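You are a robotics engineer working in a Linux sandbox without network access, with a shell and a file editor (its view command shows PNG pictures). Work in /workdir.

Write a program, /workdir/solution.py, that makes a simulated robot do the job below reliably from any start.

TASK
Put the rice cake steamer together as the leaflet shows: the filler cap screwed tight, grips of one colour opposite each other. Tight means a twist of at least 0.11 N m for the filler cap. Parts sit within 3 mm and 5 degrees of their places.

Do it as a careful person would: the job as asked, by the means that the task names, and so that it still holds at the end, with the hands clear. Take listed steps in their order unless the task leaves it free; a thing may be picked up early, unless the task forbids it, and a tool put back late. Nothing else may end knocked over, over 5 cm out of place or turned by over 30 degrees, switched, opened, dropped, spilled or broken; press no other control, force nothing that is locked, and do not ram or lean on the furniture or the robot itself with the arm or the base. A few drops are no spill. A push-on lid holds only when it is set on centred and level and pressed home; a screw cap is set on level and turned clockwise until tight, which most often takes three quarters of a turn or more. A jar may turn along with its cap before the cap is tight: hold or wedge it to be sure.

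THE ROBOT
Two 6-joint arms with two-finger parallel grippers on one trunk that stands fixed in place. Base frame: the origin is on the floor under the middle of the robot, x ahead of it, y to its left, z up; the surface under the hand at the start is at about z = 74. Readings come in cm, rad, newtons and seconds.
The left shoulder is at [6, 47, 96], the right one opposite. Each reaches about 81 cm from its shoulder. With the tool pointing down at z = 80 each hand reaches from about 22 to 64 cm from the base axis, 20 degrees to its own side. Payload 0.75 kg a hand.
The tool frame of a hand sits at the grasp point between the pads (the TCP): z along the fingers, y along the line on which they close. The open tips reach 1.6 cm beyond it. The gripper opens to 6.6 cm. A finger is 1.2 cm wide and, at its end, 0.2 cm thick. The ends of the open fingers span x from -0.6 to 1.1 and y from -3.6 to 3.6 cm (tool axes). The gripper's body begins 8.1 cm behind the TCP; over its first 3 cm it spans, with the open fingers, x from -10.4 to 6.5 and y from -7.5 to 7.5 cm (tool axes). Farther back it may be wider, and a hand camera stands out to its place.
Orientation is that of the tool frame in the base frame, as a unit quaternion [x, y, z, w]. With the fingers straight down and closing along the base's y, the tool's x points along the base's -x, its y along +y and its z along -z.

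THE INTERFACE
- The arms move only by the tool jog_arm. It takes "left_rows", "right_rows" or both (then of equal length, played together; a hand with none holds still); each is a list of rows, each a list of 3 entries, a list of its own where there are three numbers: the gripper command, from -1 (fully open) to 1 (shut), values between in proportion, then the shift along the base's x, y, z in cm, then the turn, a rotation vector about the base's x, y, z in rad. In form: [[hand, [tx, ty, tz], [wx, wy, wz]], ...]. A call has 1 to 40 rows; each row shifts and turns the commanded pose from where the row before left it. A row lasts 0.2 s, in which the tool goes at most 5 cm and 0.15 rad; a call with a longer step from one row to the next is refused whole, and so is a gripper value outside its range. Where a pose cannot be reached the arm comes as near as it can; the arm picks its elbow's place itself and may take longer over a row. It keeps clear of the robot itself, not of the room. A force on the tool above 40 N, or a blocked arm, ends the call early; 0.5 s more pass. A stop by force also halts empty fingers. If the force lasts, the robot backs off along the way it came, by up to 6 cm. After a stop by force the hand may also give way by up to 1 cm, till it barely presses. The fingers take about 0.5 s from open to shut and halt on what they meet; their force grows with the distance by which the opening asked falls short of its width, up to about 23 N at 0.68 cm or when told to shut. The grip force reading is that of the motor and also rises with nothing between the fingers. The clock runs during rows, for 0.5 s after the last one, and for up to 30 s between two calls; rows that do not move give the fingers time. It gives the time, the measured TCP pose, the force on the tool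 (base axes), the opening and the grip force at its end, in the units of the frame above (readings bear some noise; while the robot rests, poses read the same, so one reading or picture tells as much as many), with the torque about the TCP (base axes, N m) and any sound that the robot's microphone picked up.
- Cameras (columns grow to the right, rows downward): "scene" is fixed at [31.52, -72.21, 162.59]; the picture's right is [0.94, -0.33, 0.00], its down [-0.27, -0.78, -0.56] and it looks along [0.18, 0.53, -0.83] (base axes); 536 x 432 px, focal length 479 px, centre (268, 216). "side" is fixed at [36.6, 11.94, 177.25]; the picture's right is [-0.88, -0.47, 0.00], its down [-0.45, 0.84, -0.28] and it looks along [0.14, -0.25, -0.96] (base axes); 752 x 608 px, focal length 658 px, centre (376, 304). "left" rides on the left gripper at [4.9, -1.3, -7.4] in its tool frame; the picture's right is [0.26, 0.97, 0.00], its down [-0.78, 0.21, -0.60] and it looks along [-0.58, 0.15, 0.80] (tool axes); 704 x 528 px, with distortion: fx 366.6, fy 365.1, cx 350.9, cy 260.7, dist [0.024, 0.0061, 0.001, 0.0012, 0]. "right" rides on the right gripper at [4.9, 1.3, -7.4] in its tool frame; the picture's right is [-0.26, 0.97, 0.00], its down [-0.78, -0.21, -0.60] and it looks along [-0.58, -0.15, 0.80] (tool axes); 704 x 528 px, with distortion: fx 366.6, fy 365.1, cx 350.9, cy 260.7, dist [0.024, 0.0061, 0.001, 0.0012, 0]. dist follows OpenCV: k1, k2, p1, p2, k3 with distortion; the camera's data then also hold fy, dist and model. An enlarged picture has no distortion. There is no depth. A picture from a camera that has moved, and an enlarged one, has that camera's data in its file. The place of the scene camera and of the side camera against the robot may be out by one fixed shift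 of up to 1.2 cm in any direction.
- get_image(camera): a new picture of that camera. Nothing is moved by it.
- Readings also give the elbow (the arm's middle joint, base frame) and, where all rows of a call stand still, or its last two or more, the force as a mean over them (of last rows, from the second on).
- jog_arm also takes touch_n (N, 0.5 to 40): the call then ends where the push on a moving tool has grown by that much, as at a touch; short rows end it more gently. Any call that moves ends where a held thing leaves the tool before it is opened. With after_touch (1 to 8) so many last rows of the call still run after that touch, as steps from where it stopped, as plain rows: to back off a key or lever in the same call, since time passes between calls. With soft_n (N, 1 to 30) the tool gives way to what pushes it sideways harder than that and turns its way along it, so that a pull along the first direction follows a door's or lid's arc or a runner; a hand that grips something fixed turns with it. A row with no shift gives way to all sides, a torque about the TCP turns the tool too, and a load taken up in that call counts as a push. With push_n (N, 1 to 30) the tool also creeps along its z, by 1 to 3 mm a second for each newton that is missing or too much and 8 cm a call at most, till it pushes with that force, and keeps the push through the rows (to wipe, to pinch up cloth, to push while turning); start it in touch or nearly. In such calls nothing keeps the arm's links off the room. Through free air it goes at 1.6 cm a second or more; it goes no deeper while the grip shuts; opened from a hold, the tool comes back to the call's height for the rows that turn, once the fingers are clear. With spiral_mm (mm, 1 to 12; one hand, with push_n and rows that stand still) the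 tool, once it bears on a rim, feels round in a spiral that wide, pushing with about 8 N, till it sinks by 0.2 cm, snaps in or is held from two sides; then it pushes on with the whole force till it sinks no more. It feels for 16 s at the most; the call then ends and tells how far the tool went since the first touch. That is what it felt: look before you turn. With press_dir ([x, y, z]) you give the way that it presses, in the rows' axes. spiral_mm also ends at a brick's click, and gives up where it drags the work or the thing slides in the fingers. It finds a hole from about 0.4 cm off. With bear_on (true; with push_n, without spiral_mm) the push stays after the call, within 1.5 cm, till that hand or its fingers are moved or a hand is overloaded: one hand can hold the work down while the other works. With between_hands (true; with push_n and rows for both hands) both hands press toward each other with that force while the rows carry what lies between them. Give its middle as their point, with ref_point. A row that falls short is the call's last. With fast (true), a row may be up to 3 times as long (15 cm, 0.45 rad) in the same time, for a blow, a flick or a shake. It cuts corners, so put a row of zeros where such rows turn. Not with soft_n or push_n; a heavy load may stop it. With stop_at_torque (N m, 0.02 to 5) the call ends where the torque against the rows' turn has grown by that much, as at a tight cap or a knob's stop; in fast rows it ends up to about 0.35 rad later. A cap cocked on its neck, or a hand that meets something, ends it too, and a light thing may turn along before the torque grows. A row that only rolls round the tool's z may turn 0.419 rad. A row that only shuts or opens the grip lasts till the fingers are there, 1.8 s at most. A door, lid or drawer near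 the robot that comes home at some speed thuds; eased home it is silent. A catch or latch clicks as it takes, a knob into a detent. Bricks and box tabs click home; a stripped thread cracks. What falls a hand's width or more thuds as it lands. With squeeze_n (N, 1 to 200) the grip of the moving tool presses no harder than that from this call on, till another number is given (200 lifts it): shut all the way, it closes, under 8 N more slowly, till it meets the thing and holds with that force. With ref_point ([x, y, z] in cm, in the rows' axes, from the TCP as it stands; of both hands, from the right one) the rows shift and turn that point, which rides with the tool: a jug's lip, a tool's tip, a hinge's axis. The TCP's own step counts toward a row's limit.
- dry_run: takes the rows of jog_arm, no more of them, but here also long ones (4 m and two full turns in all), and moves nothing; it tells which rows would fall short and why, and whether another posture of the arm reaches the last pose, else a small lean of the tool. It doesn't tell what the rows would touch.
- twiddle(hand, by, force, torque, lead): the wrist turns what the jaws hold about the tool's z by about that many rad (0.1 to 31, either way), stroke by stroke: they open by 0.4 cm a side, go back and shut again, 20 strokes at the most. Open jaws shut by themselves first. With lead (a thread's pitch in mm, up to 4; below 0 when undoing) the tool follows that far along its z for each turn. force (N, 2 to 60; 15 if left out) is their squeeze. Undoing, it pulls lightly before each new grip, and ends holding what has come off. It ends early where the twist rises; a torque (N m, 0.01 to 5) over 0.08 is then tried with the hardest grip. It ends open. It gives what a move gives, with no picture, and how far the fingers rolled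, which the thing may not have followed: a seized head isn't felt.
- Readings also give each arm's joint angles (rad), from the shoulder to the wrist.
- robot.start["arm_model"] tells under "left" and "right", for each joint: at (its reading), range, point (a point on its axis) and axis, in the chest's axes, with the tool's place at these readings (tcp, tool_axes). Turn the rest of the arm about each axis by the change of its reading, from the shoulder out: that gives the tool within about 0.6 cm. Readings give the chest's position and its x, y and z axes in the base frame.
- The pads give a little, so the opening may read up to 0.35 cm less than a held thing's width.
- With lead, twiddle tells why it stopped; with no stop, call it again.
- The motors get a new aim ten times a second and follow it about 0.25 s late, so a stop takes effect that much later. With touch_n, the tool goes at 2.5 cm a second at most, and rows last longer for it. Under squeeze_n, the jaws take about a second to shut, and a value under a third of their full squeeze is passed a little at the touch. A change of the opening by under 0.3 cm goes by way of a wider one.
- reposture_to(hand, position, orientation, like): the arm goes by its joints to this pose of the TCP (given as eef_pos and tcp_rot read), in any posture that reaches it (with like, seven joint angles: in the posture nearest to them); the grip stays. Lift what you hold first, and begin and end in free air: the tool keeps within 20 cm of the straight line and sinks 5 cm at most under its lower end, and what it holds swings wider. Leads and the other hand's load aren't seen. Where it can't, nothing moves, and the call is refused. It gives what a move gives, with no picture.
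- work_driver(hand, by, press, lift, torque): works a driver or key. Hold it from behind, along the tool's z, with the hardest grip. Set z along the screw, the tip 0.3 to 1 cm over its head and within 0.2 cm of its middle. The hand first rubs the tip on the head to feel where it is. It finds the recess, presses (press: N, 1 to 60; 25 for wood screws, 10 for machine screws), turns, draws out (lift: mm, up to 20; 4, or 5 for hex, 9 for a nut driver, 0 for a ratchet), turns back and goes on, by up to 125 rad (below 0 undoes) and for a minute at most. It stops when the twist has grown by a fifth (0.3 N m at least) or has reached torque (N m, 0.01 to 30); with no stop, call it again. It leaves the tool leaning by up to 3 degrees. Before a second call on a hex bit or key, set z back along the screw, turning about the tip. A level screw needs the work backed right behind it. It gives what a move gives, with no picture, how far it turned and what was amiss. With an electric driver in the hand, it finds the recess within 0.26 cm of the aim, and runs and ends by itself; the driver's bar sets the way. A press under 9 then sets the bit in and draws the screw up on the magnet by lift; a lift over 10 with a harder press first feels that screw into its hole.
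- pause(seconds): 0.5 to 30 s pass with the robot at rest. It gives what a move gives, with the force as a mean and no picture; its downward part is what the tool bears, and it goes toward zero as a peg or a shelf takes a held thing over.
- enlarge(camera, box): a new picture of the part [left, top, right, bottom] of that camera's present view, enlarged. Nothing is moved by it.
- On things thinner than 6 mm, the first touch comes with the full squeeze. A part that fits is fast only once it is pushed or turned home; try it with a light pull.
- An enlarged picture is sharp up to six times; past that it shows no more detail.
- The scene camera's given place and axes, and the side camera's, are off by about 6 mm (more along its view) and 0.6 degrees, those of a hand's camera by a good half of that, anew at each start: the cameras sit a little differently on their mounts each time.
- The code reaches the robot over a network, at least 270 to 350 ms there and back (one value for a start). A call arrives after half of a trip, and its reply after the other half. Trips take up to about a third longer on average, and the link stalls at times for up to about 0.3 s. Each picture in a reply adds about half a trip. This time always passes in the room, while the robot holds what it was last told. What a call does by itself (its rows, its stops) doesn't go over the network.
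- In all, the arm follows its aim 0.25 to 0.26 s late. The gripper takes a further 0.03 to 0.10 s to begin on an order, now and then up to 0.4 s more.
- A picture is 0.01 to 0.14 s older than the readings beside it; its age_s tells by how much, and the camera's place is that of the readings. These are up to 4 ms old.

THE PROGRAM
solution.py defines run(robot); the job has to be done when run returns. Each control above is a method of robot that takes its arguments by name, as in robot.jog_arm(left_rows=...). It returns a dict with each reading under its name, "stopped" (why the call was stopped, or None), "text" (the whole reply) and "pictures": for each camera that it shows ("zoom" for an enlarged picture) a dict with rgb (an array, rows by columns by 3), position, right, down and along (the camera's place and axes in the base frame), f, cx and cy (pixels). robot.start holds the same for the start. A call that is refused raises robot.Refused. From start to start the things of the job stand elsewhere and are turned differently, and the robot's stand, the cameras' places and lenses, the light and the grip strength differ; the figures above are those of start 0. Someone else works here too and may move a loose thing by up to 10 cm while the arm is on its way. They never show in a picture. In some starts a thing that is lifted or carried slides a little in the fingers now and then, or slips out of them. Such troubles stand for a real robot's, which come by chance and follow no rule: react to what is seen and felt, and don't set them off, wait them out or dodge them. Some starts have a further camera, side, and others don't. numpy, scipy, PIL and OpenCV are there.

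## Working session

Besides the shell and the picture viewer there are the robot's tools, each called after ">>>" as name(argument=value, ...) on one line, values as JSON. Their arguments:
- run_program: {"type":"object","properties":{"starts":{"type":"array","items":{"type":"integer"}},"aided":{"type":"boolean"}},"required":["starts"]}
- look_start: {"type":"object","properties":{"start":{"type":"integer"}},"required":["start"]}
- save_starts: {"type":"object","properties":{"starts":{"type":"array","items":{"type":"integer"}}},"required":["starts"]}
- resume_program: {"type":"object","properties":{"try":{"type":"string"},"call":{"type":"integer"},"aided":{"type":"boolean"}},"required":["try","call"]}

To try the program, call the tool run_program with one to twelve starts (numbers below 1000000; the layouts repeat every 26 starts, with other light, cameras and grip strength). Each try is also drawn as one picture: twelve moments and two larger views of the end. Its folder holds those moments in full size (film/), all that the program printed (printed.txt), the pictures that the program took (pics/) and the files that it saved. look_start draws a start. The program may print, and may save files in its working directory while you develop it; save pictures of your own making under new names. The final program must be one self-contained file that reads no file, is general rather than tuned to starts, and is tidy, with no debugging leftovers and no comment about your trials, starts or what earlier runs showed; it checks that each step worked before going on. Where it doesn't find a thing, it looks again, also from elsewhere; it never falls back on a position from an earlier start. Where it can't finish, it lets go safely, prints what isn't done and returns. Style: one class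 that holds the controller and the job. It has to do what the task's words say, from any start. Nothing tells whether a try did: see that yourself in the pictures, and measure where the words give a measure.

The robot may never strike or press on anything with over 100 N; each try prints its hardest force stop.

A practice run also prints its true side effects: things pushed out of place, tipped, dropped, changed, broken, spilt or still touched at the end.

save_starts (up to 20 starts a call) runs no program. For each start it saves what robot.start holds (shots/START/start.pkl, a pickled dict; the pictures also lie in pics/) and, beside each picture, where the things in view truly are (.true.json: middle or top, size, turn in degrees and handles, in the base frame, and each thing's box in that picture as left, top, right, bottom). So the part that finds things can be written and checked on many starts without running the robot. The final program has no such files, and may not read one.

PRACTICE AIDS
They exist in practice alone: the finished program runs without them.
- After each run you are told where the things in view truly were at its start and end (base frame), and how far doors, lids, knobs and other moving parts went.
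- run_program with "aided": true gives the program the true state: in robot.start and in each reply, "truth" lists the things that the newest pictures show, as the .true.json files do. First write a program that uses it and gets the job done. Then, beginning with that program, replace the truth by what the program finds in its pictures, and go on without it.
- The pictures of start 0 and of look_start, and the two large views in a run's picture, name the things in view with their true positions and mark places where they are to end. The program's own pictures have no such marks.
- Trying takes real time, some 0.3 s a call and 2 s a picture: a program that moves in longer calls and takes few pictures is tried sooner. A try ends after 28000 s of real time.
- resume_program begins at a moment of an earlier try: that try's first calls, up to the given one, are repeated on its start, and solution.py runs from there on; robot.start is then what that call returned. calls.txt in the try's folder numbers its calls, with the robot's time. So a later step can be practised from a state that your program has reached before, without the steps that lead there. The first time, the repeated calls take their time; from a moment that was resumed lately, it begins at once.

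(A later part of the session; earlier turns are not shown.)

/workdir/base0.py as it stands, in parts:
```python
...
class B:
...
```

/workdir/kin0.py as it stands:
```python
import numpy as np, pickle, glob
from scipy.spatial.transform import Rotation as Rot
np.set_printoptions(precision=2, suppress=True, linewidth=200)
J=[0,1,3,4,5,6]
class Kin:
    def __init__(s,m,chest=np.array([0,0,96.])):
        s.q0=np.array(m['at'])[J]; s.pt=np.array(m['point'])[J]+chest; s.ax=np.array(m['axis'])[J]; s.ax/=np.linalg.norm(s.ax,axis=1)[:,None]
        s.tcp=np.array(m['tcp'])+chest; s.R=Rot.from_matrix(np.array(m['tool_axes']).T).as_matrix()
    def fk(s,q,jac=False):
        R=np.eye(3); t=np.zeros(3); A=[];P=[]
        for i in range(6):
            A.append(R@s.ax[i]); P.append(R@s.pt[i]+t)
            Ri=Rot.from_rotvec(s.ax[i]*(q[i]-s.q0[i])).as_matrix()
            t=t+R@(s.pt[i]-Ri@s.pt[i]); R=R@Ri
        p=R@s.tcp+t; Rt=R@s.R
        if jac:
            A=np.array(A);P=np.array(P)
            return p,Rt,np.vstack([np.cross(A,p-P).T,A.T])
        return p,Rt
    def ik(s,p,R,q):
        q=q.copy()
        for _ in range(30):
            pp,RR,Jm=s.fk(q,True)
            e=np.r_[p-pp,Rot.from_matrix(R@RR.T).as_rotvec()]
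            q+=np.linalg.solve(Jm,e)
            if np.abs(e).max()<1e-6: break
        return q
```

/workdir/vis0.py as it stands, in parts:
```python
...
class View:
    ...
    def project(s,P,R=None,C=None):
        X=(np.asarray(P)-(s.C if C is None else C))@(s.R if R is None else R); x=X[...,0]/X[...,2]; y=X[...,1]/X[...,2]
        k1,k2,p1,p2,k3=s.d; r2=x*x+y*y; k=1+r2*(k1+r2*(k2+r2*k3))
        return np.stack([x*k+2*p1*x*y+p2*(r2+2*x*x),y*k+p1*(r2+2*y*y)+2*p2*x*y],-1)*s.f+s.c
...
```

View /workdir/tmp/a.png

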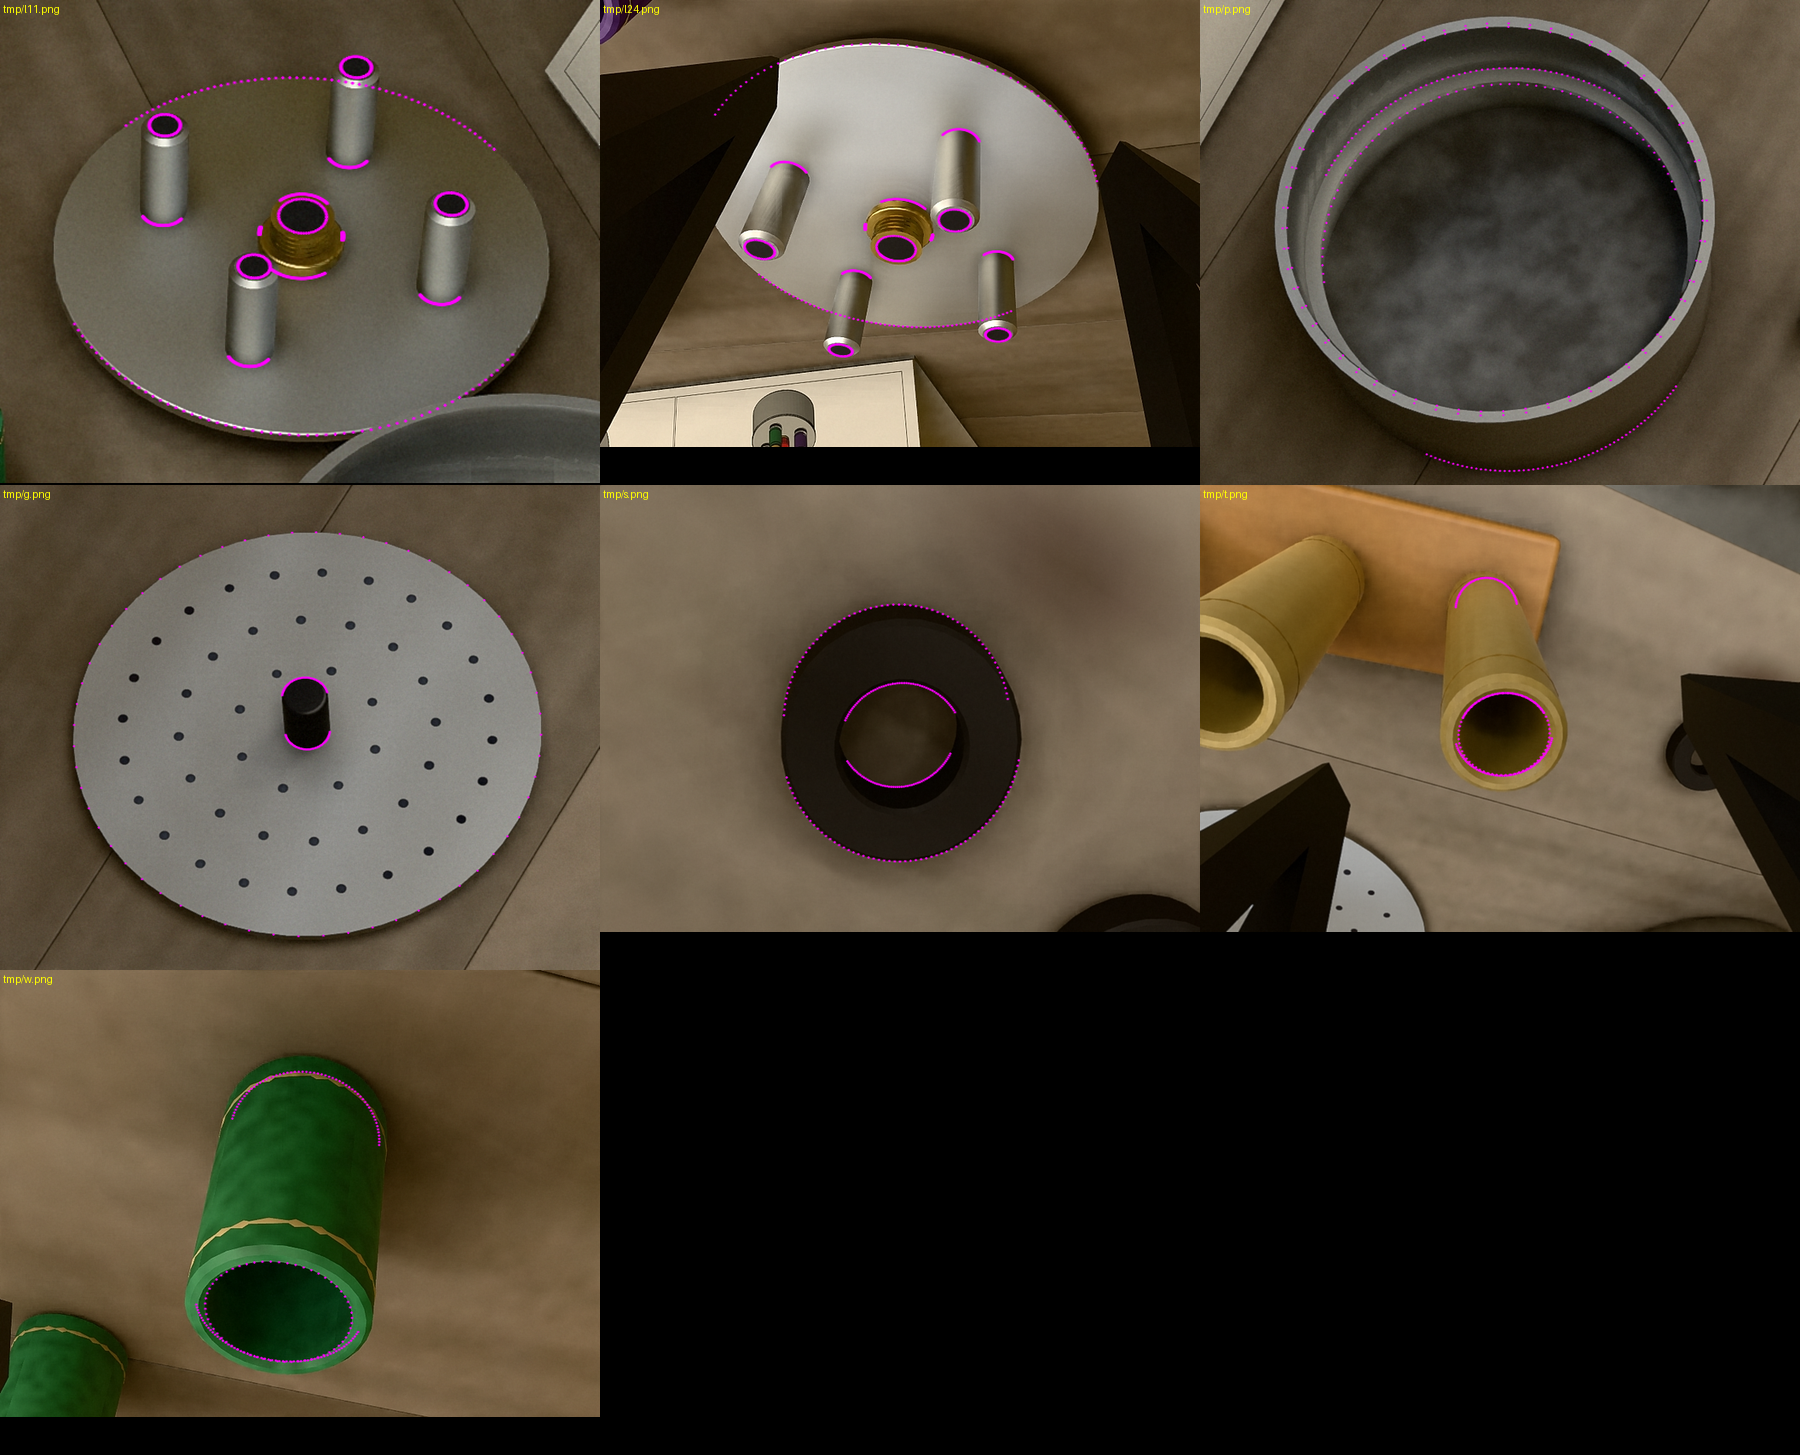

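```bash
cd /workdir; cat > an2.py <<'EOF'
from vis0 import *
from kin0 import *
from scipy.spatial import cKDTree
def blobs(v,size):
    g=np.log(v.rgb.astype(np.float32).mean(2)+10)
    bg=cv2.morphologyEx(g,cv2.MORPH_CLOSE,cv2.getStructuringElement(cv2.MORPH_ELLIPSE,(size,size)))
    m=(bg-g>.6).astype(np.uint8); n,lab,st,ce=cv2.connectedComponentsWithStats(m)
    k=(st[:,4]>3)&(st[:,4]>.55*st[:,2]*st[:,3])&(st[:,2]<size)
    return ce[k]
def run(runs):
  out=[]
  for run in runs:
    L=pickle.load(open(run+'/log.pkl','rb')); st=L[0][1]; T={t['name']:t for t in st['truth']}
    for tag,r in L[1:]:
        if tag[0]!='pic' or tag[1] not in('left','right'): continue
        h=tag[1]; v=View(r['pictures'][h]); s=r['_state']; p=np.array(s[h+'_eef_pos']); R=Rot.from_quat(s[h+'_tcp_rot']).as_matrix(); q=np.array(s[h+'_joint angles'])[J]
        if h=='right':
            t=T['splash guard']; a0=np.radians(t['yaw']); M=np.vstack([[[r_*np.cos(a0+2*np.pi*i/N),r_*np.sin(a0+2*np.pi*i/N),.42] for i in range(N)] for r_,N in((2.8,8),(5,16),(7.2,24))]); B=blobs(v,21)
        else:
            t=T['steamer lid']; a0=np.radians(t['yaw']+45); M=np.array([[5.8*np.cos(a0+i*np.pi/2),5.8*np.sin(a0+i*np.pi/2),5.8] for i in range(4)]+[[0,0,3.07]]); B=blobs(v,55)
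        M=M+[t['centre'][0],t['centre'][1],74]
        uv=v.project(M); tree=cKDTree(B)
        sh=(B[None]-uv[:,None]).reshape(-1,2); sh=sh[np.linalg.norm(sh,axis=1)<70]
        if not len(sh): continue
        sc=np.exp(-(tree.query(uv[None]+sh[:,None])[0]/4)**2/2).sum(1); d=sh[sc.argmax()]
        x=np.zeros(6); pr=lambda x:v.project(M,Rot.from_rotvec(x[3:]).as_matrix()@v.R,v.C+x[:3]); cur=uv+d
        for th in((6,4,3,2) if h=='right' else (14,8,4)):
            dd,i=tree.query(cur); ok=dd<th
            if ok.sum()<4: break
            res=optimize.least_squares(lambda x:np.r_[(pr(x)-B[i])[ok].ravel(),x[:3]*.05],x,loss='soft_l1',f_scale=.5); x=res.x; cur=pr(x)
        if ok.sum()<(20 if h=='right' else 5): continue
        dR=Rot.from_rotvec(x[3:]).as_matrix(); dtcp=v.C+x[:3]+dR@(p-v.C)-p
        print(run[-6:],h[0],'q',q,'dtcp',dtcp,'w base',np.degrees(x[3:]),'w tool',np.degrees(x[3:]@R),ok.sum(),'rms %.2f'%np.sqrt(np.mean(res.fun**2)))
        out.append(dict(run=run,h=h,q=q,p=p,R=R,x=x,v=v,M=M[ok],uv=B[i][ok],model=st['arm_model'][h]))
  return out
if __name__=='__main__':
    o=run(['runs/005_start0','runs/005_start3','runs/005_start4','runs/005_start5']); pickle.dump(o,open('tmp/cal.pkl','wb'))
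EOF
python3 an2.py
```

```text
start0 r q [-0.02  0.43  1.16  0.01  1.56 -0.01] dtcp [ 0.23  0.15 -0.28] w base [-6.65 -1.18  4.82] w tool [ 6.69 -1.21 -4.76] 22 rms 0.13
start0 r q [ 0.15  0.67  0.95 -0.01  1.54  0.89] dtcp [ 0.36  0.34 -0.2 ] w base [-6.19 -1.91  5.07] w tool [ 3.33 -5.68 -4.94] 32 rms 0.14
start0 r q [-0.19  0.65  0.93  0.02  1.58 -0.91] dtcp [ 0.05  0.12 -0.14] w base [-6.56 -0.24  4.9 ] w tool [ 5.1   4.23 -4.81] 35 rms 0.15
start0 r q [ 0.24  0.81  0.64 -0.01  1.7   1.57] dtcp [ 0.41  0.39 -0.26] w base [-5.8  -2.3   4.06] w tool [-0.9  -6.2  -4.01] 26 rms 0.21
start0 r q [-0.27  0.85  0.57  0.01  1.75 -1.57] dtcp [-0.13  0.25 -0.1 ] w base [-6.49  0.01  4.04] w tool [ 1.65  6.38 -3.88] 32 rms 0.16
start0 l q [ 0.41  0.69  0.9   0.03  1.6  -0.9 ] dtcp [ 0.12  0.53 -0.03] w base [ 1.43  1.93 -1.72] w tool [1.49 1.96 1.63] 5 rms 0.11
start3 r q [ 0.27  0.09  1.32  0.01  1.74 -0.  ] dtcp [-0.02 -0.18  0.11] w base [-0.31 -0.3   0.09] w tool [ 0.38 -0.21 -0.1 ] 47 rms 0.15
start3 r q [ 0.27  0.44  1.15  0.01  1.56 -0.01] dtcp [-0.19 -0.13  0.02] w base [-0.3  -0.58  0.13] w tool [ 0.45 -0.47 -0.13] 48 rms 0.13
start3 r q [ 0.27  0.62  1.11  0.01  1.42 -0.01] dtcp [-0.2  -0.13  0.03] w base [-0.33 -0.59  0.18] w tool [ 0.48 -0.48 -0.18] 37 rms 0.19
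start3 r q [ 0.27  0.15  2.01  0.04  0.48 -0.05] dtcp [-0.25 -0.17  0.  ] w base [-0.13 -0.52  0.29] w tool [ 0.1  -0.46 -0.39] 34 rms 0.12
start3 r q [ 0.44  0.63  0.97 -0.01  1.54  0.9 ] dtcp [-0.33  0.11  0.01] w base [ 0.01 -0.57  0.15] w tool [-0.26 -0.51 -0.14] 47 rms 0.12
start3 r q [ 0.1   0.65  0.93  0.02  1.58 -0.91] dtcp [ 0.07 -0.26  0.08] w base [-0.62 -0.62  0.18] w tool [ 0.85  0.19 -0.18] 39 rms 0.13
start3 r q [ 0.53  0.8   0.67 -0.01  1.68  1.57] dtcp [-0.25  0.33  0.  ] w base [ 0.23 -0.53  0.1 ] w tool [-0.58 -0.07 -0.09] 45 rms 0.13
start3 r q [ 0.02  0.85  0.57  0.01  1.76 -1.57] dtcp [ 0.27 -0.27  0.04] w base [-0.59 -0.79  0.14] w tool [ 0.78  0.61 -0.12] 34 rms 0.13
start3 r q [ 0.27  0.48  1.15  0.01  1.72 -0.01] dtcp [-0.17 -0.19  0.04] w base [-0.29 -0.58  0.19] w tool [ 0.47 -0.47 -0.1 ] 48 rms 0.12
start3 l q [ 0.11  0.43  1.16  0.02  1.56 -0.01] dtcp [-0.25  0.18 -0.17] w base [-1.06 -0.5   0.2 ] w tool [ 0.99 -0.64 -0.17] 5 rms 0.16
start3 l q [ 0.11  0.61  1.12  0.02  1.43 -0.01] dtcp [-0.2   0.08 -0.17] w base [-0.84 -0.5   0.45] w tool [ 0.78 -0.61 -0.43] 5 rms 0.07
start3 l q [ 0.11  0.41  1.63  0.04  0.62 -0.05] dtcp [-0.08  0.13 -0.15] w base [-0.76 -0.43  0.55] w tool [ 0.36 -0.54 -0.8 ] 5 rms 0.07
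start3 l q [-0.05  0.66  0.92  0.02  1.59 -0.91] dtcp [-0.14  0.28 -0.18] w base [-0.64 -0.38  0.33] w tool [ 0.13 -0.75 -0.31] 5 rms 0.03
start3 l q [-0.13  0.85  0.56  0.01  1.77 -1.57] dtcp [-0.06  0.33 -0.22] w base [-0.45 -0.53  0.34] w tool [-0.47 -0.53 -0.31] 5 rms 0.03
start3 l q [ 0.38  0.81  0.64 -0.01  1.7   1.56] dtcp [ 0.23 -0.32  0.51] w base [-1.57  0.49  0.6 ] w tool [ 0.13  1.64 -0.59] 5 rms 0.20
start4 r q [ 0.39  0.43  1.15  0.02  1.57 -0.01] dtcp [ 0.11  0.57 -0.17] w base [3.88 0.28 0.52] w tool [-3.68 -1.25 -0.59] 22 rms 0.12
start4 r q [ 0.39  0.61  1.11  0.02  1.43 -0.01] dtcp [ 0.13  0.56 -0.17] w base [ 3.68  0.23 -0.01] w tool [-3.48 -1.23 -0.07] 44 rms 0.12
start4 r q [ 0.4   0.52  1.16  0.02  1.15 -0.02] dtcp [0.24 0.34 0.18] w base [3.28 0.05 0.02] w tool [-2.91 -1.25  0.88] 46 rms 0.11
start4 r q [ 0.4   0.76  0.83  0.02  1.21 -0.01] dtcp [0.23 0.3  0.2 ] w base [3.2  0.11 0.3 ] w tool [-2.92 -1.17  0.7 ] 38 rms 0.17
start4 r q [ 0.4   0.73  1.11  0.03  0.83 -0.03] dtcp [0.34 0.04 0.37] w base [ 2.84 -0.08 -0.68] w tool [-1.98 -1.22  1.77] 34 rms 0.12
start4 r q [0.57 0.68 0.93 0.   1.56 0.89] dtcp [ 0.13  0.24 -0.16] w base [3.71 1.05 0.46] w tool [-3.18  2.16 -0.53] 40 rms 0.15
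start4 r q [ 0.23  0.67  0.89  0.02  1.61 -0.9 ] dtcp [-0.2   0.7  -0.11] w base [ 3.61 -0.5   0.57] w tool [-1.1  -3.46 -0.68] 32 rms 0.15
start4 r q [ 0.66  0.82  0.6  -0.01  1.71  1.57] dtcp [-0.01 -0.11 -0.32] w base [3.63 1.3  0.99] w tool [-1.21  3.67 -0.95] 24 rms 0.12
start4 r q [ 0.15  0.9   0.45  0.01  1.82 -1.57] dtcp [-0.56  0.46 -0.21] w base [ 3.74 -0.95  1.19] w tool [ 1.49 -3.51 -1.32] 29 rms 0.12
start4 r q [ 0.4   0.49  1.1   0.02  1.75 -0.01] dtcp [-0.    0.58 -0.37] w base [4.12 0.29 0.56] w tool [-3.71 -1.33 -1.35] 25 rms 0.16
start4 l q [ 0.01  0.61  1.12  0.01  1.41 -0.01] dtcp [-0.11  0.06  0.82] w base [-3.46 -1.34  3.35] w tool [ 3.46 -1.44 -3.31] 5 rms 0.07
start4 l q [ 0.18  0.65  0.96 -0.    1.54  0.89] dtcp [ 0.14 -0.42  0.77] w base [-2.98  0.06  3.51] w tool [ 2.24  2.03 -3.48] 5 rms 0.13
start5 r q [-0.01  0.43  1.17  0.    1.55 -0.  ] dtcp [ 0.17 -0.29  0.18] w base [ 1.25 -0.46 -3.68] w tool [-1.28 -0.46  3.67] 39 rms 0.14
start5 r q [-0.01  0.61  1.13  0.    1.41 -0.  ] dtcp [ 0.18 -0.2   0.18] w base [ 1.08 -0.45 -3.84] w tool [-1.12 -0.46  3.83] 43 rms 0.12
start5 r q [-0.01  0.22  1.94  0.02  0.49 -0.01] dtcp [ 0.06 -0.45  0.36] w base [ 2.8  -0.3  -3.78] w tool [-0.67 -0.29  4.66] 31 rms 0.15
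start5 r q [ 0.16  0.64  0.96 -0.01  1.55  0.9 ] dtcp [-0.16 -0.32  0.17] w base [ 1.03 -0.41 -3.67] w tool [-1.02  0.42  3.67] 46 rms 0.15
start5 r q [-0.18  0.64  0.95  0.01  1.56 -0.9 ] dtcp [ 0.42 -0.04  0.19] w base [ 1.28 -0.42 -3.68] w tool [-0.69 -1.21  3.66] 43 rms 0.12
start5 r q [ 0.25  0.83  0.62 -0.01  1.71  1.57] dtcp [-0.26 -0.23  0.1 ] w base [ 0.74 -0.05 -3.5 ] w tool [-0.19  0.74  3.49] 23 rms 0.14
start5 r q [-0.26  0.85  0.58  0.01  1.74 -1.57] dtcp [0.44 0.12 0.19] w base [ 1.3  -0.4  -3.47] w tool [ 0.08 -1.43  3.44] 36 rms 0.14
start5 r q [-0.01  0.49  1.13  0.    1.73  0.  ] dtcp [ 0.24 -0.28  0.1 ] w base [ 0.56 -0.43 -3.68] w tool [-1.3  -0.44  3.48] 40 rms 0.14
start5 l q [ 0.51  0.43  1.16  0.02  1.57 -0.01] dtcp [ 0.17  0.69 -0.07] w base [ 2.13  1.81 -3.83] w tool [-1.    2.7   3.77] 5 rms 0.09
start5 l q [ 0.51  0.52  1.17  0.02  1.15 -0.02] dtcp [ 0.17  0.64 -0.42] w base [ 2.85  1.38 -3.75] w tool [-0.59  2.68  4.07] 5 rms 0.08
start5 l q [ 0.34  0.65  0.91  0.02  1.6  -0.9 ] dtcp [0.19 0.45 0.04] w base [ 1.83  1.8  -3.58] w tool [1.12 2.43 3.5 ] 5 rms 0.09
start5 l q [0.68 0.64 0.97 0.01 1.55 0.89] dtcp [0.07 0.72 0.08] w base [ 2.34  1.91 -3.77] w tool [-2.75  1.34  3.75] 5 rms 0.38
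start5 l q [ 0.26  0.89  0.47  0.01  1.82 -1.57] dtcp [ 0.06  0.22 -0.11] w base [ 1.58  1.93 -3.36] w tool [2.3  1.17 3.29] 5 rms 0.09
```

```bash
cd /workdir; cat > an3.py <<'EOF'
from vis0 import *
from kin0 import *
O=pickle.load(open('tmp/cal.pkl','rb'))
for run in sorted({o['run'] for o in O}):
  for h in ('right','left'):
    oo=[o for o in O if o['run']==run and o['h']==h]
    if len(oo)<5: continue
    K=Kin(oo[0]['model'])
    for o in oo:
        o['q2']=K.ik(o['p'],o['R'],o['q']); o['cR']=o['R'].T@o['v'].R; o['cp']=o['R'].T@(o['v'].C-o['p'])
    print(run,h,'cam in tool',np.mean([o['cp'] for o in oo],0),np.std([o['cp'] for o in oo],0),'rot std',np.degrees(np.std([Rot.from_matrix(o['cR']@oo[0]['cR'].T).as_rotvec() for o in oo],0)), 'q2-q',1000*np.std([o['q2']-o['q'] for o in oo],0))
    def pose(x,o,comp):
        q=o['q2']+x[:6]
        if comp:
            p,R,Jm=K.fk(q,True); tau=-Jm[2]/50.
            q=q+x[12:18]*tau
        p,R=K.fk(q); return R@Rot.from_rotvec(x[9:12]).as_matrix()@o['cR'],p+R@(o['cp']+x[6:9])
    for comp in (0,1):
        def f(x):
            return np.concatenate([((o['v'].project(o['M'],*pose(x,o,comp))-o['uv'])*(5/len(o['M']))**.25).ravel() for o in oo]+[x[:6]/.1,x[6:9]/.3,x[9:12]/.008,x[12:]/.02])
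        r=optimize.least_squares(f,np.zeros(18)); x=r.x
        E=[]
        for o in oo:
            R,C=pose(x,o,comp); Rt=Rot.from_rotvec(o['x'][3:]).as_matrix()@o['v'].R; Ct=o['v'].C+o['x'][:3]
            dR=Rt@R.T; E.append(np.r_[Ct+dR@(o['p']-C)-o['p'],np.degrees(Rot.from_matrix(dR).as_rotvec())])
        print('  comp',comp,'dq deg',np.degrees(x[:6]),'cam',x[6:9],np.degrees(x[9:12]),'c',np.degrees(x[12:]),'px rms %.2f'%np.sqrt(np.mean(r.fun**2)),'res',np.sqrt(np.mean(np.square(E),0)))
EOF
python3 an3.py
```

```text
runs/005_start0 right cam in tool [ 4.92  1.3  -7.43] [0.05 0.09 0.01] rot std [0.05 0.06 0.03] q2-q [0.52 1.15 2.91 1.41 1.97 0.54]
  comp 0 dq deg [ 2.12  0.63 -1.47 -5.88  0.15 -3.04] cam [0.04 0.22 0.25] [ 0.32  0.13 -0.06] c [0. 0. 0. 0. 0. 0.] px rms 0.29 res [0.23 0.25 0.24 0.41 0.68 0.33]
  comp 1 dq deg [ 2.15 -0.64 -0.6  -5.91 -0.12 -2.95] cam [-0.02  0.24  0.3 ] [ 0.34  0.28 -0.06] c [ 0.    0.79 -0.56  0.17 -0.5  -0.  ] px rms 0.28 res [0.17 0.21 0.29 0.37 0.61 0.3 ]
runs/005_start3 right cam in tool [ 4.88  1.36 -7.43] [0.07 0.04 0.02] rot std [0.05 0.1  0.12] q2-q [0.47 1.29 1.23 0.83 1.48 1.01]
  comp 0 dq deg [ 0.16  0.23 -0.2  -0.29 -0.45 -0.03] cam [ 0.37 -0.11 -0.15] [0.12 0.14 0.08] c [0. 0. 0. 0. 0. 0.] px rms 0.15 res [0.08 0.06 0.04 0.13 0.2  0.05]
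  comp 1 dq deg [ 0.18 -0.33  0.37 -0.31 -0.66  0.  ] cam [ 0.28 -0.12 -0.18] [0.1  0.28 0.06] c [-0.    0.4  -0.43  0.09  0.23 -0.  ] px rms 0.13 res [0.09 0.03 0.04 0.06 0.24 0.04]
runs/005_start3 left cam in tool [ 4.88 -1.34 -7.43] [0.03 0.02 0.03] rot std [0.02 0.06 0.07] q2-q [0.72 1.14 1.59 0.79 0.59 0.68]
  comp 0 dq deg [-0.28  0.09 -0.29  0.55 -0.13  0.05] cam [ 0.31 -0.02  0.11] [ 0.14  0.12 -0.01] c [0. 0. 0. 0. 0. 0.] px rms 0.30 res [0.09 0.08 0.26 0.36 0.4  0.15]
  comp 1 dq deg [-0.27 -0.26  0.04  0.54 -0.29  0.06] cam [ 0.29 -0.02  0.07] [ 0.14  0.12 -0.01] c [ 0.    0.29 -0.21  0.07 -0.26  0.  ] px rms 0.29 res [0.09 0.08 0.26 0.36 0.39 0.15]
runs/005_start4 right cam in tool [ 4.77  1.29 -7.42] [0.04 0.07 0.02] rot std [0.06 0.09 0.05] q2-q [0.71 1.93 4.15 0.6  2.41 0.91]
  comp 0 dq deg [-1.21  0.36 -1.36  3.83  0.69 -1.67] cam [-0.09  0.16  0.44] [ 0.15 -0.29 -0.02] c [0. 0. 0. 0. 0. 0.] px rms 0.38 res [0.24 0.16 0.22 0.35 0.61 0.09]
  comp 1 dq deg [-1.16 -0.53  0.67  3.82  0.13 -1.64] cam [-0.16  0.18  0.02] [ 0.17 -0.13 -0.04] c [ 0.    0.83 -2.35  0.42  0.45 -0.  ] px rms 0.29 res [0.24 0.14 0.29 0.32 0.72 0.09]
runs/005_start5 right cam in tool [ 4.8   1.24 -7.42] [0.08 0.07 0.02] rot std [0.04 0.04 0.05] q2-q [0.5  1.16 2.02 1.7  1.56 2.38]
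  comp 0 dq deg [-0.27 -0.19  0.21  1.04 -0.23  3.38] cam [-0.16 -0.23 -0.12] [ 0.08 -0.3   0.09] c [0. 0. 0. 0. 0. 0.] px rms 0.15 res [0.06 0.11 0.06 0.25 0.14 0.11]
  comp 1 dq deg [-0.26 -0.84  0.41  1.03 -0.38  3.39] cam [-0.2  -0.24 -0.04] [ 0.07 -0.25  0.08] c [-0.    0.4   0.14 -0.09  0.05  0.  ] px rms 0.14 res [0.07 0.11 0.04 0.26 0.16 0.1 ]
runs/005_start5 left cam in tool [ 4.89 -1.19 -7.48] [0.06 0.04 0.06] rot std [0.12 0.06 0.04] q2-q [0.74 0.74 1.12 0.59 0.54 0.71]
  comp 0 dq deg [ 0.15  0.75 -0.61 -1.07  1.8  -3.41] cam [-0.13  0.31 -0.33] [-0.12  0.46 -0.04] c [0. 0. 0. 0. 0. 0.] px rms 0.63 res [0.17 0.06 0.12 0.19 0.42 0.19]
  comp 1 dq deg [ 0.16  2.41 -2.27 -1.1   2.51 -3.4 ] cam [-0.09  0.36 -0.08] [-0.03  0.33 -0.05] c [-0.   -1.3   1.33 -0.16  0.75  0.  ] px rms 0.52 res [0.13 0.05 0.12 0.17 0.37 0.19]
```

```bash
cd /workdir; cat > an4.py <<'EOF'
from kin0 import *
from scipy import optimize
import sys
for run in ['runs/003_start1','runs/005_start0','runs/005_start3','runs/005_start4','runs/005_start5','runs/007_start6']:
  L=pickle.load(open(run+'/log.pkl','rb')); st=L[0][1]
  for h in ('right','left'):
    K=Kin(st['arm_model'][h]); D=[]; prev=np.array(st[h+'_joint angles'])[J]
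    R0=Rot.from_quat(st[h+'_tcp_rot']).as_matrix()
    for tag,r in L[1:]:
        if tag[0]!='move' or tag[1]!=h: continue
        q=np.array(r[h+'_joint angles'])[J]; _,_,Jm=K.fk(q,True); Jm[:3]/=100
        if q[2]>.7 and np.linalg.norm(tag[2]-r[h+'_eef_pos'])<3: D.append((tag[2],tag[3],q,Jm.T@np.r_[r[h+'_contact_force'],r[h+'_torque']],q-prev))
        prev=q
    if len(D)<9: continue
    tau=np.array([d[3] for d in D]); Q=np.array([d[2] for d in D]); dq=np.array([d[4] for d in D])
    def E(x): return np.array([K.ik(d[0]+x[:3],d[1]@Rot.from_rotvec(x[3:6]).as_matrix(),d[2])-d[2] for d in D])
    G=np.array([-K.fk(q,True)[2][2]/50 for q in Q])
    def f(x): return np.r_[((E(x)+tau/x[6:12]+G*x[12:18])*[1,.5,.3,.3,.3,.3]).ravel()*1000,x[12:18]*20]
    r=optimize.least_squares(f,np.r_[np.zeros(6),[200,200,100,10,20,10],np.zeros(6)],x_scale='jac'); x=r.x
    print(run[-6:],h,'off',x[:3],np.degrees(x[3:6]),'R0 off',np.degrees(Rot.from_matrix(R0.T@np.diag([-1,1,-1.])).as_rotvec()),'kp',x[6:12].round(0),'g',(x[12:]*1000).round(0),'res mrad',(E(x)+tau/x[6:12]+G*x[12:18]).std(0)*1000)
    e=E(x)*1000
    for j in range(6):
        print('    j',j+1,'up tau',tau[dq[:,j]>.02,j].round(1)[:7],'e',e[dq[:,j]>.02,j].round(0)[:7],'| down tau',tau[dq[:,j]<-.02,j].round(1)[:7],'e',e[dq[:,j]<-.02,j].round(0)[:7]) if run[-1] in '06' and h=='right' else 0
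EOF
python3 an4.py
```

```text
start1 right off [-0.22 -0.14  0.08] [-0.58  0.07  0.12] R0 off [-0.46 -0.46  0.  ] kp [     279.      258.      430.      229. 91902366.       61.] g [  0.   3.   7.  -6. -19.  -0.] res mrad [ 1.9  11.46  3.47  0.92  2.92  2.  ]
start0 right off [-0.29 -0.04  0.74] [-0.47 -0.6  -0.12] R0 off [-0.34 -0.57  0.  ] kp [1.15e+09 2.97e+09 7.38e+02 1.79e+02 6.18e+02 5.20e+01] g [  0.  28.  -6. -47.   9.   0.] res mrad [ 2.14 17.91  7.    2.45  7.62  3.71]
    j 1 up tau [-0.1 -0.3 -0.4] e [ 4.  4. -4.] | down tau [0.3 0.4] e [ 1. -1.]
    j 2 up tau [1.2 1.3 1.  0.7] e [-21. -12. -15. -14.] | down tau [-0.2 -0.6 -0.4  1.  -0.2 -0.3] e [-51. -52. -52. -18. -49. -31.]
    j 3 up tau [-2.8 -3.3 -3.  -2.7 -2. ] e [11.  4. 10.  5. 10.] | down tau [2.4 2.9 3.1 3.1 3.  2.6] e [-12.  12.  -3.  -1.  -7.  10.]
    j 4 up tau [0.1] e [-4.] | down tau [-0.1] e [4.]
    j 5 up tau [ 1.2  2.6  2.4 -2.8  2. ] e [11. -4.  3. 10. -9.] | down tau [ 2.   2.2 -2.1 -2.3 -2.1 -0.9] e [-15.  -7.  -8.  -2.   9.   8.]
    j 6 up tau [0. 0.] e [8. 1.] | down tau [-0.  0.] e [ 3. -4.]
start0 left off [ 0.08 -0.05  1.06] [ 1.   -0.81 -0.11] R0 off [ 0.57 -0.46 -0.11] kp [1.20e+09 4.49e+09 3.94e+02 1.03e+02 3.48e+07 6.78e+07] g [ -0.  18.  14. -13. -11.   0.] res mrad [ 1.96 19.2   7.58  3.15  6.95  4.71]
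start3 right off [-0.36 -0.03  0.41] [-0.83  0.06 -0.12] R0 off [-0.34 -0.46  0.  ] kp [2.09e+03 2.64e+09 9.80e+02 7.70e+01 7.89e+02 4.74e+07] g [  0.  23. -17.   2.  12.   0.] res mrad [ 2.47 15.91  9.51  5.24  7.5   2.81]
start3 left off [-0.28  0.22  0.55] [ 1.08  0.04 -0.07] R0 off [ 0.69 -0.34  0.  ] kp [-2.45e+09  3.90e+09  4.48e+02  5.30e+01  7.41e+03  2.20e+01] g [-0. 16. -6.  7. 36. -0.] res mrad [ 4.12 15.76  6.18  4.23  5.69  3.51]
start4 right off [ 0.08 -0.09  1.43] [-0.82 -0.94  0.08] R0 off [-0.69 -0.34  0.  ] kp [1.65e+02 2.74e+09 3.73e+02 5.27e+07 3.62e+03 8.00e+00] g [  0.  25.  18. -56. -13.   0.] res mrad [ 2.48 22.09  6.42  1.76  6.23  3.07]
start4 left off [-0.09 -0.01  0.38] [ 0.63 -0.37 -0.02] R0 off [ 0.34 -0.46 -0.11] kp [2.45e+02 2.65e+09 4.41e+02 2.44e+02 2.73e+07 3.70e+01] g [ -0.  17.   0. -38.  -3.   0.] res mrad [ 3.16 17.76  4.54  4.18  5.69  5.52]
start5 right off [-0.19  0.12  0.3 ] [-0.31 -0.11 -0.01] R0 off [-0.11 -0.34  0.11] kp [7.81e+09 1.10e+10 3.56e+02 1.75e+08 1.32e+08 2.76e+08] g [  0.  17.  -4. -19. -14.   0.] res mrad [ 1.78 19.23  5.32  4.7   2.29  2.87]
start5 left off [-0.14  0.15  0.84] [ 1.02 -0.13 -0.13] R0 off [ 0.69 -0.34  0.  ] kp [3.47e+02 1.79e+10 3.40e+02 1.04e+02 3.48e+08 6.50e+01] g [ -0.  18.   1. -36.  -4.   0.] res mrad [ 1.71 18.01  4.13  2.9   3.56  3.55]
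start6 right off [ 0.05 -0.04  0.88] [-0.85 -1.03  0.06] R0 off [-0.34 -0.34  0.11] kp [5.56e+09 1.23e+02 2.69e+02 5.61e+03 3.80e+08 1.50e+01] g [-0. 21. 14. -2.  8.  0.] res mrad [ 1.74 15.51  3.98  2.68  3.83  3.12]
    j 1 up tau [-0.2 -0.2] e [3. 0.] | down tau [-0.] e [-2.]
    j 2 up tau [-1.3  1.4 -1.6 -1.8] e [-5.  3. -3. -2.] | down tau [ 0.7  2.2  1.9 -0.2  3.3] e [-41. -37. -48. -43. -45.]
    j 3 up tau [-1.2 -1.1 -1.4 -1.5 -3.2 -1.6] e [-1. -0.  2.  0. -5. -6.] | down tau [1.4 3.6 1.5 2.6] e [-16. -27. -15. -14.]
    j 4 up tau [-0.] e [-3.] | down tau [-0.1] e [-1.]
    j 5 up tau [-0.4  2.2  0.1  0.5] e [-3.  7.  5.  0.] | down tau [-0.2 -1.3 -0.2 -0.3 -1.9 -0.5] e [-5. -1. -5. -3. -1. -3.]
    j 6 up tau [-0.] e [3.] | down tau [-0.  -0.1] e [-3.  4.]
start6 left off [ 0.34 -0.19  0.94] [ 0.87 -1.32  0.  ] R0 off [ 0.46 -0.46 -0.11] kp [     533.      112.      276. 29335049.      837. 48677936.] g [ 0. 12. 20. 64. 90. -0.] res mrad [ 1.28 10.92  7.09  3.65  4.12  3.76]
```

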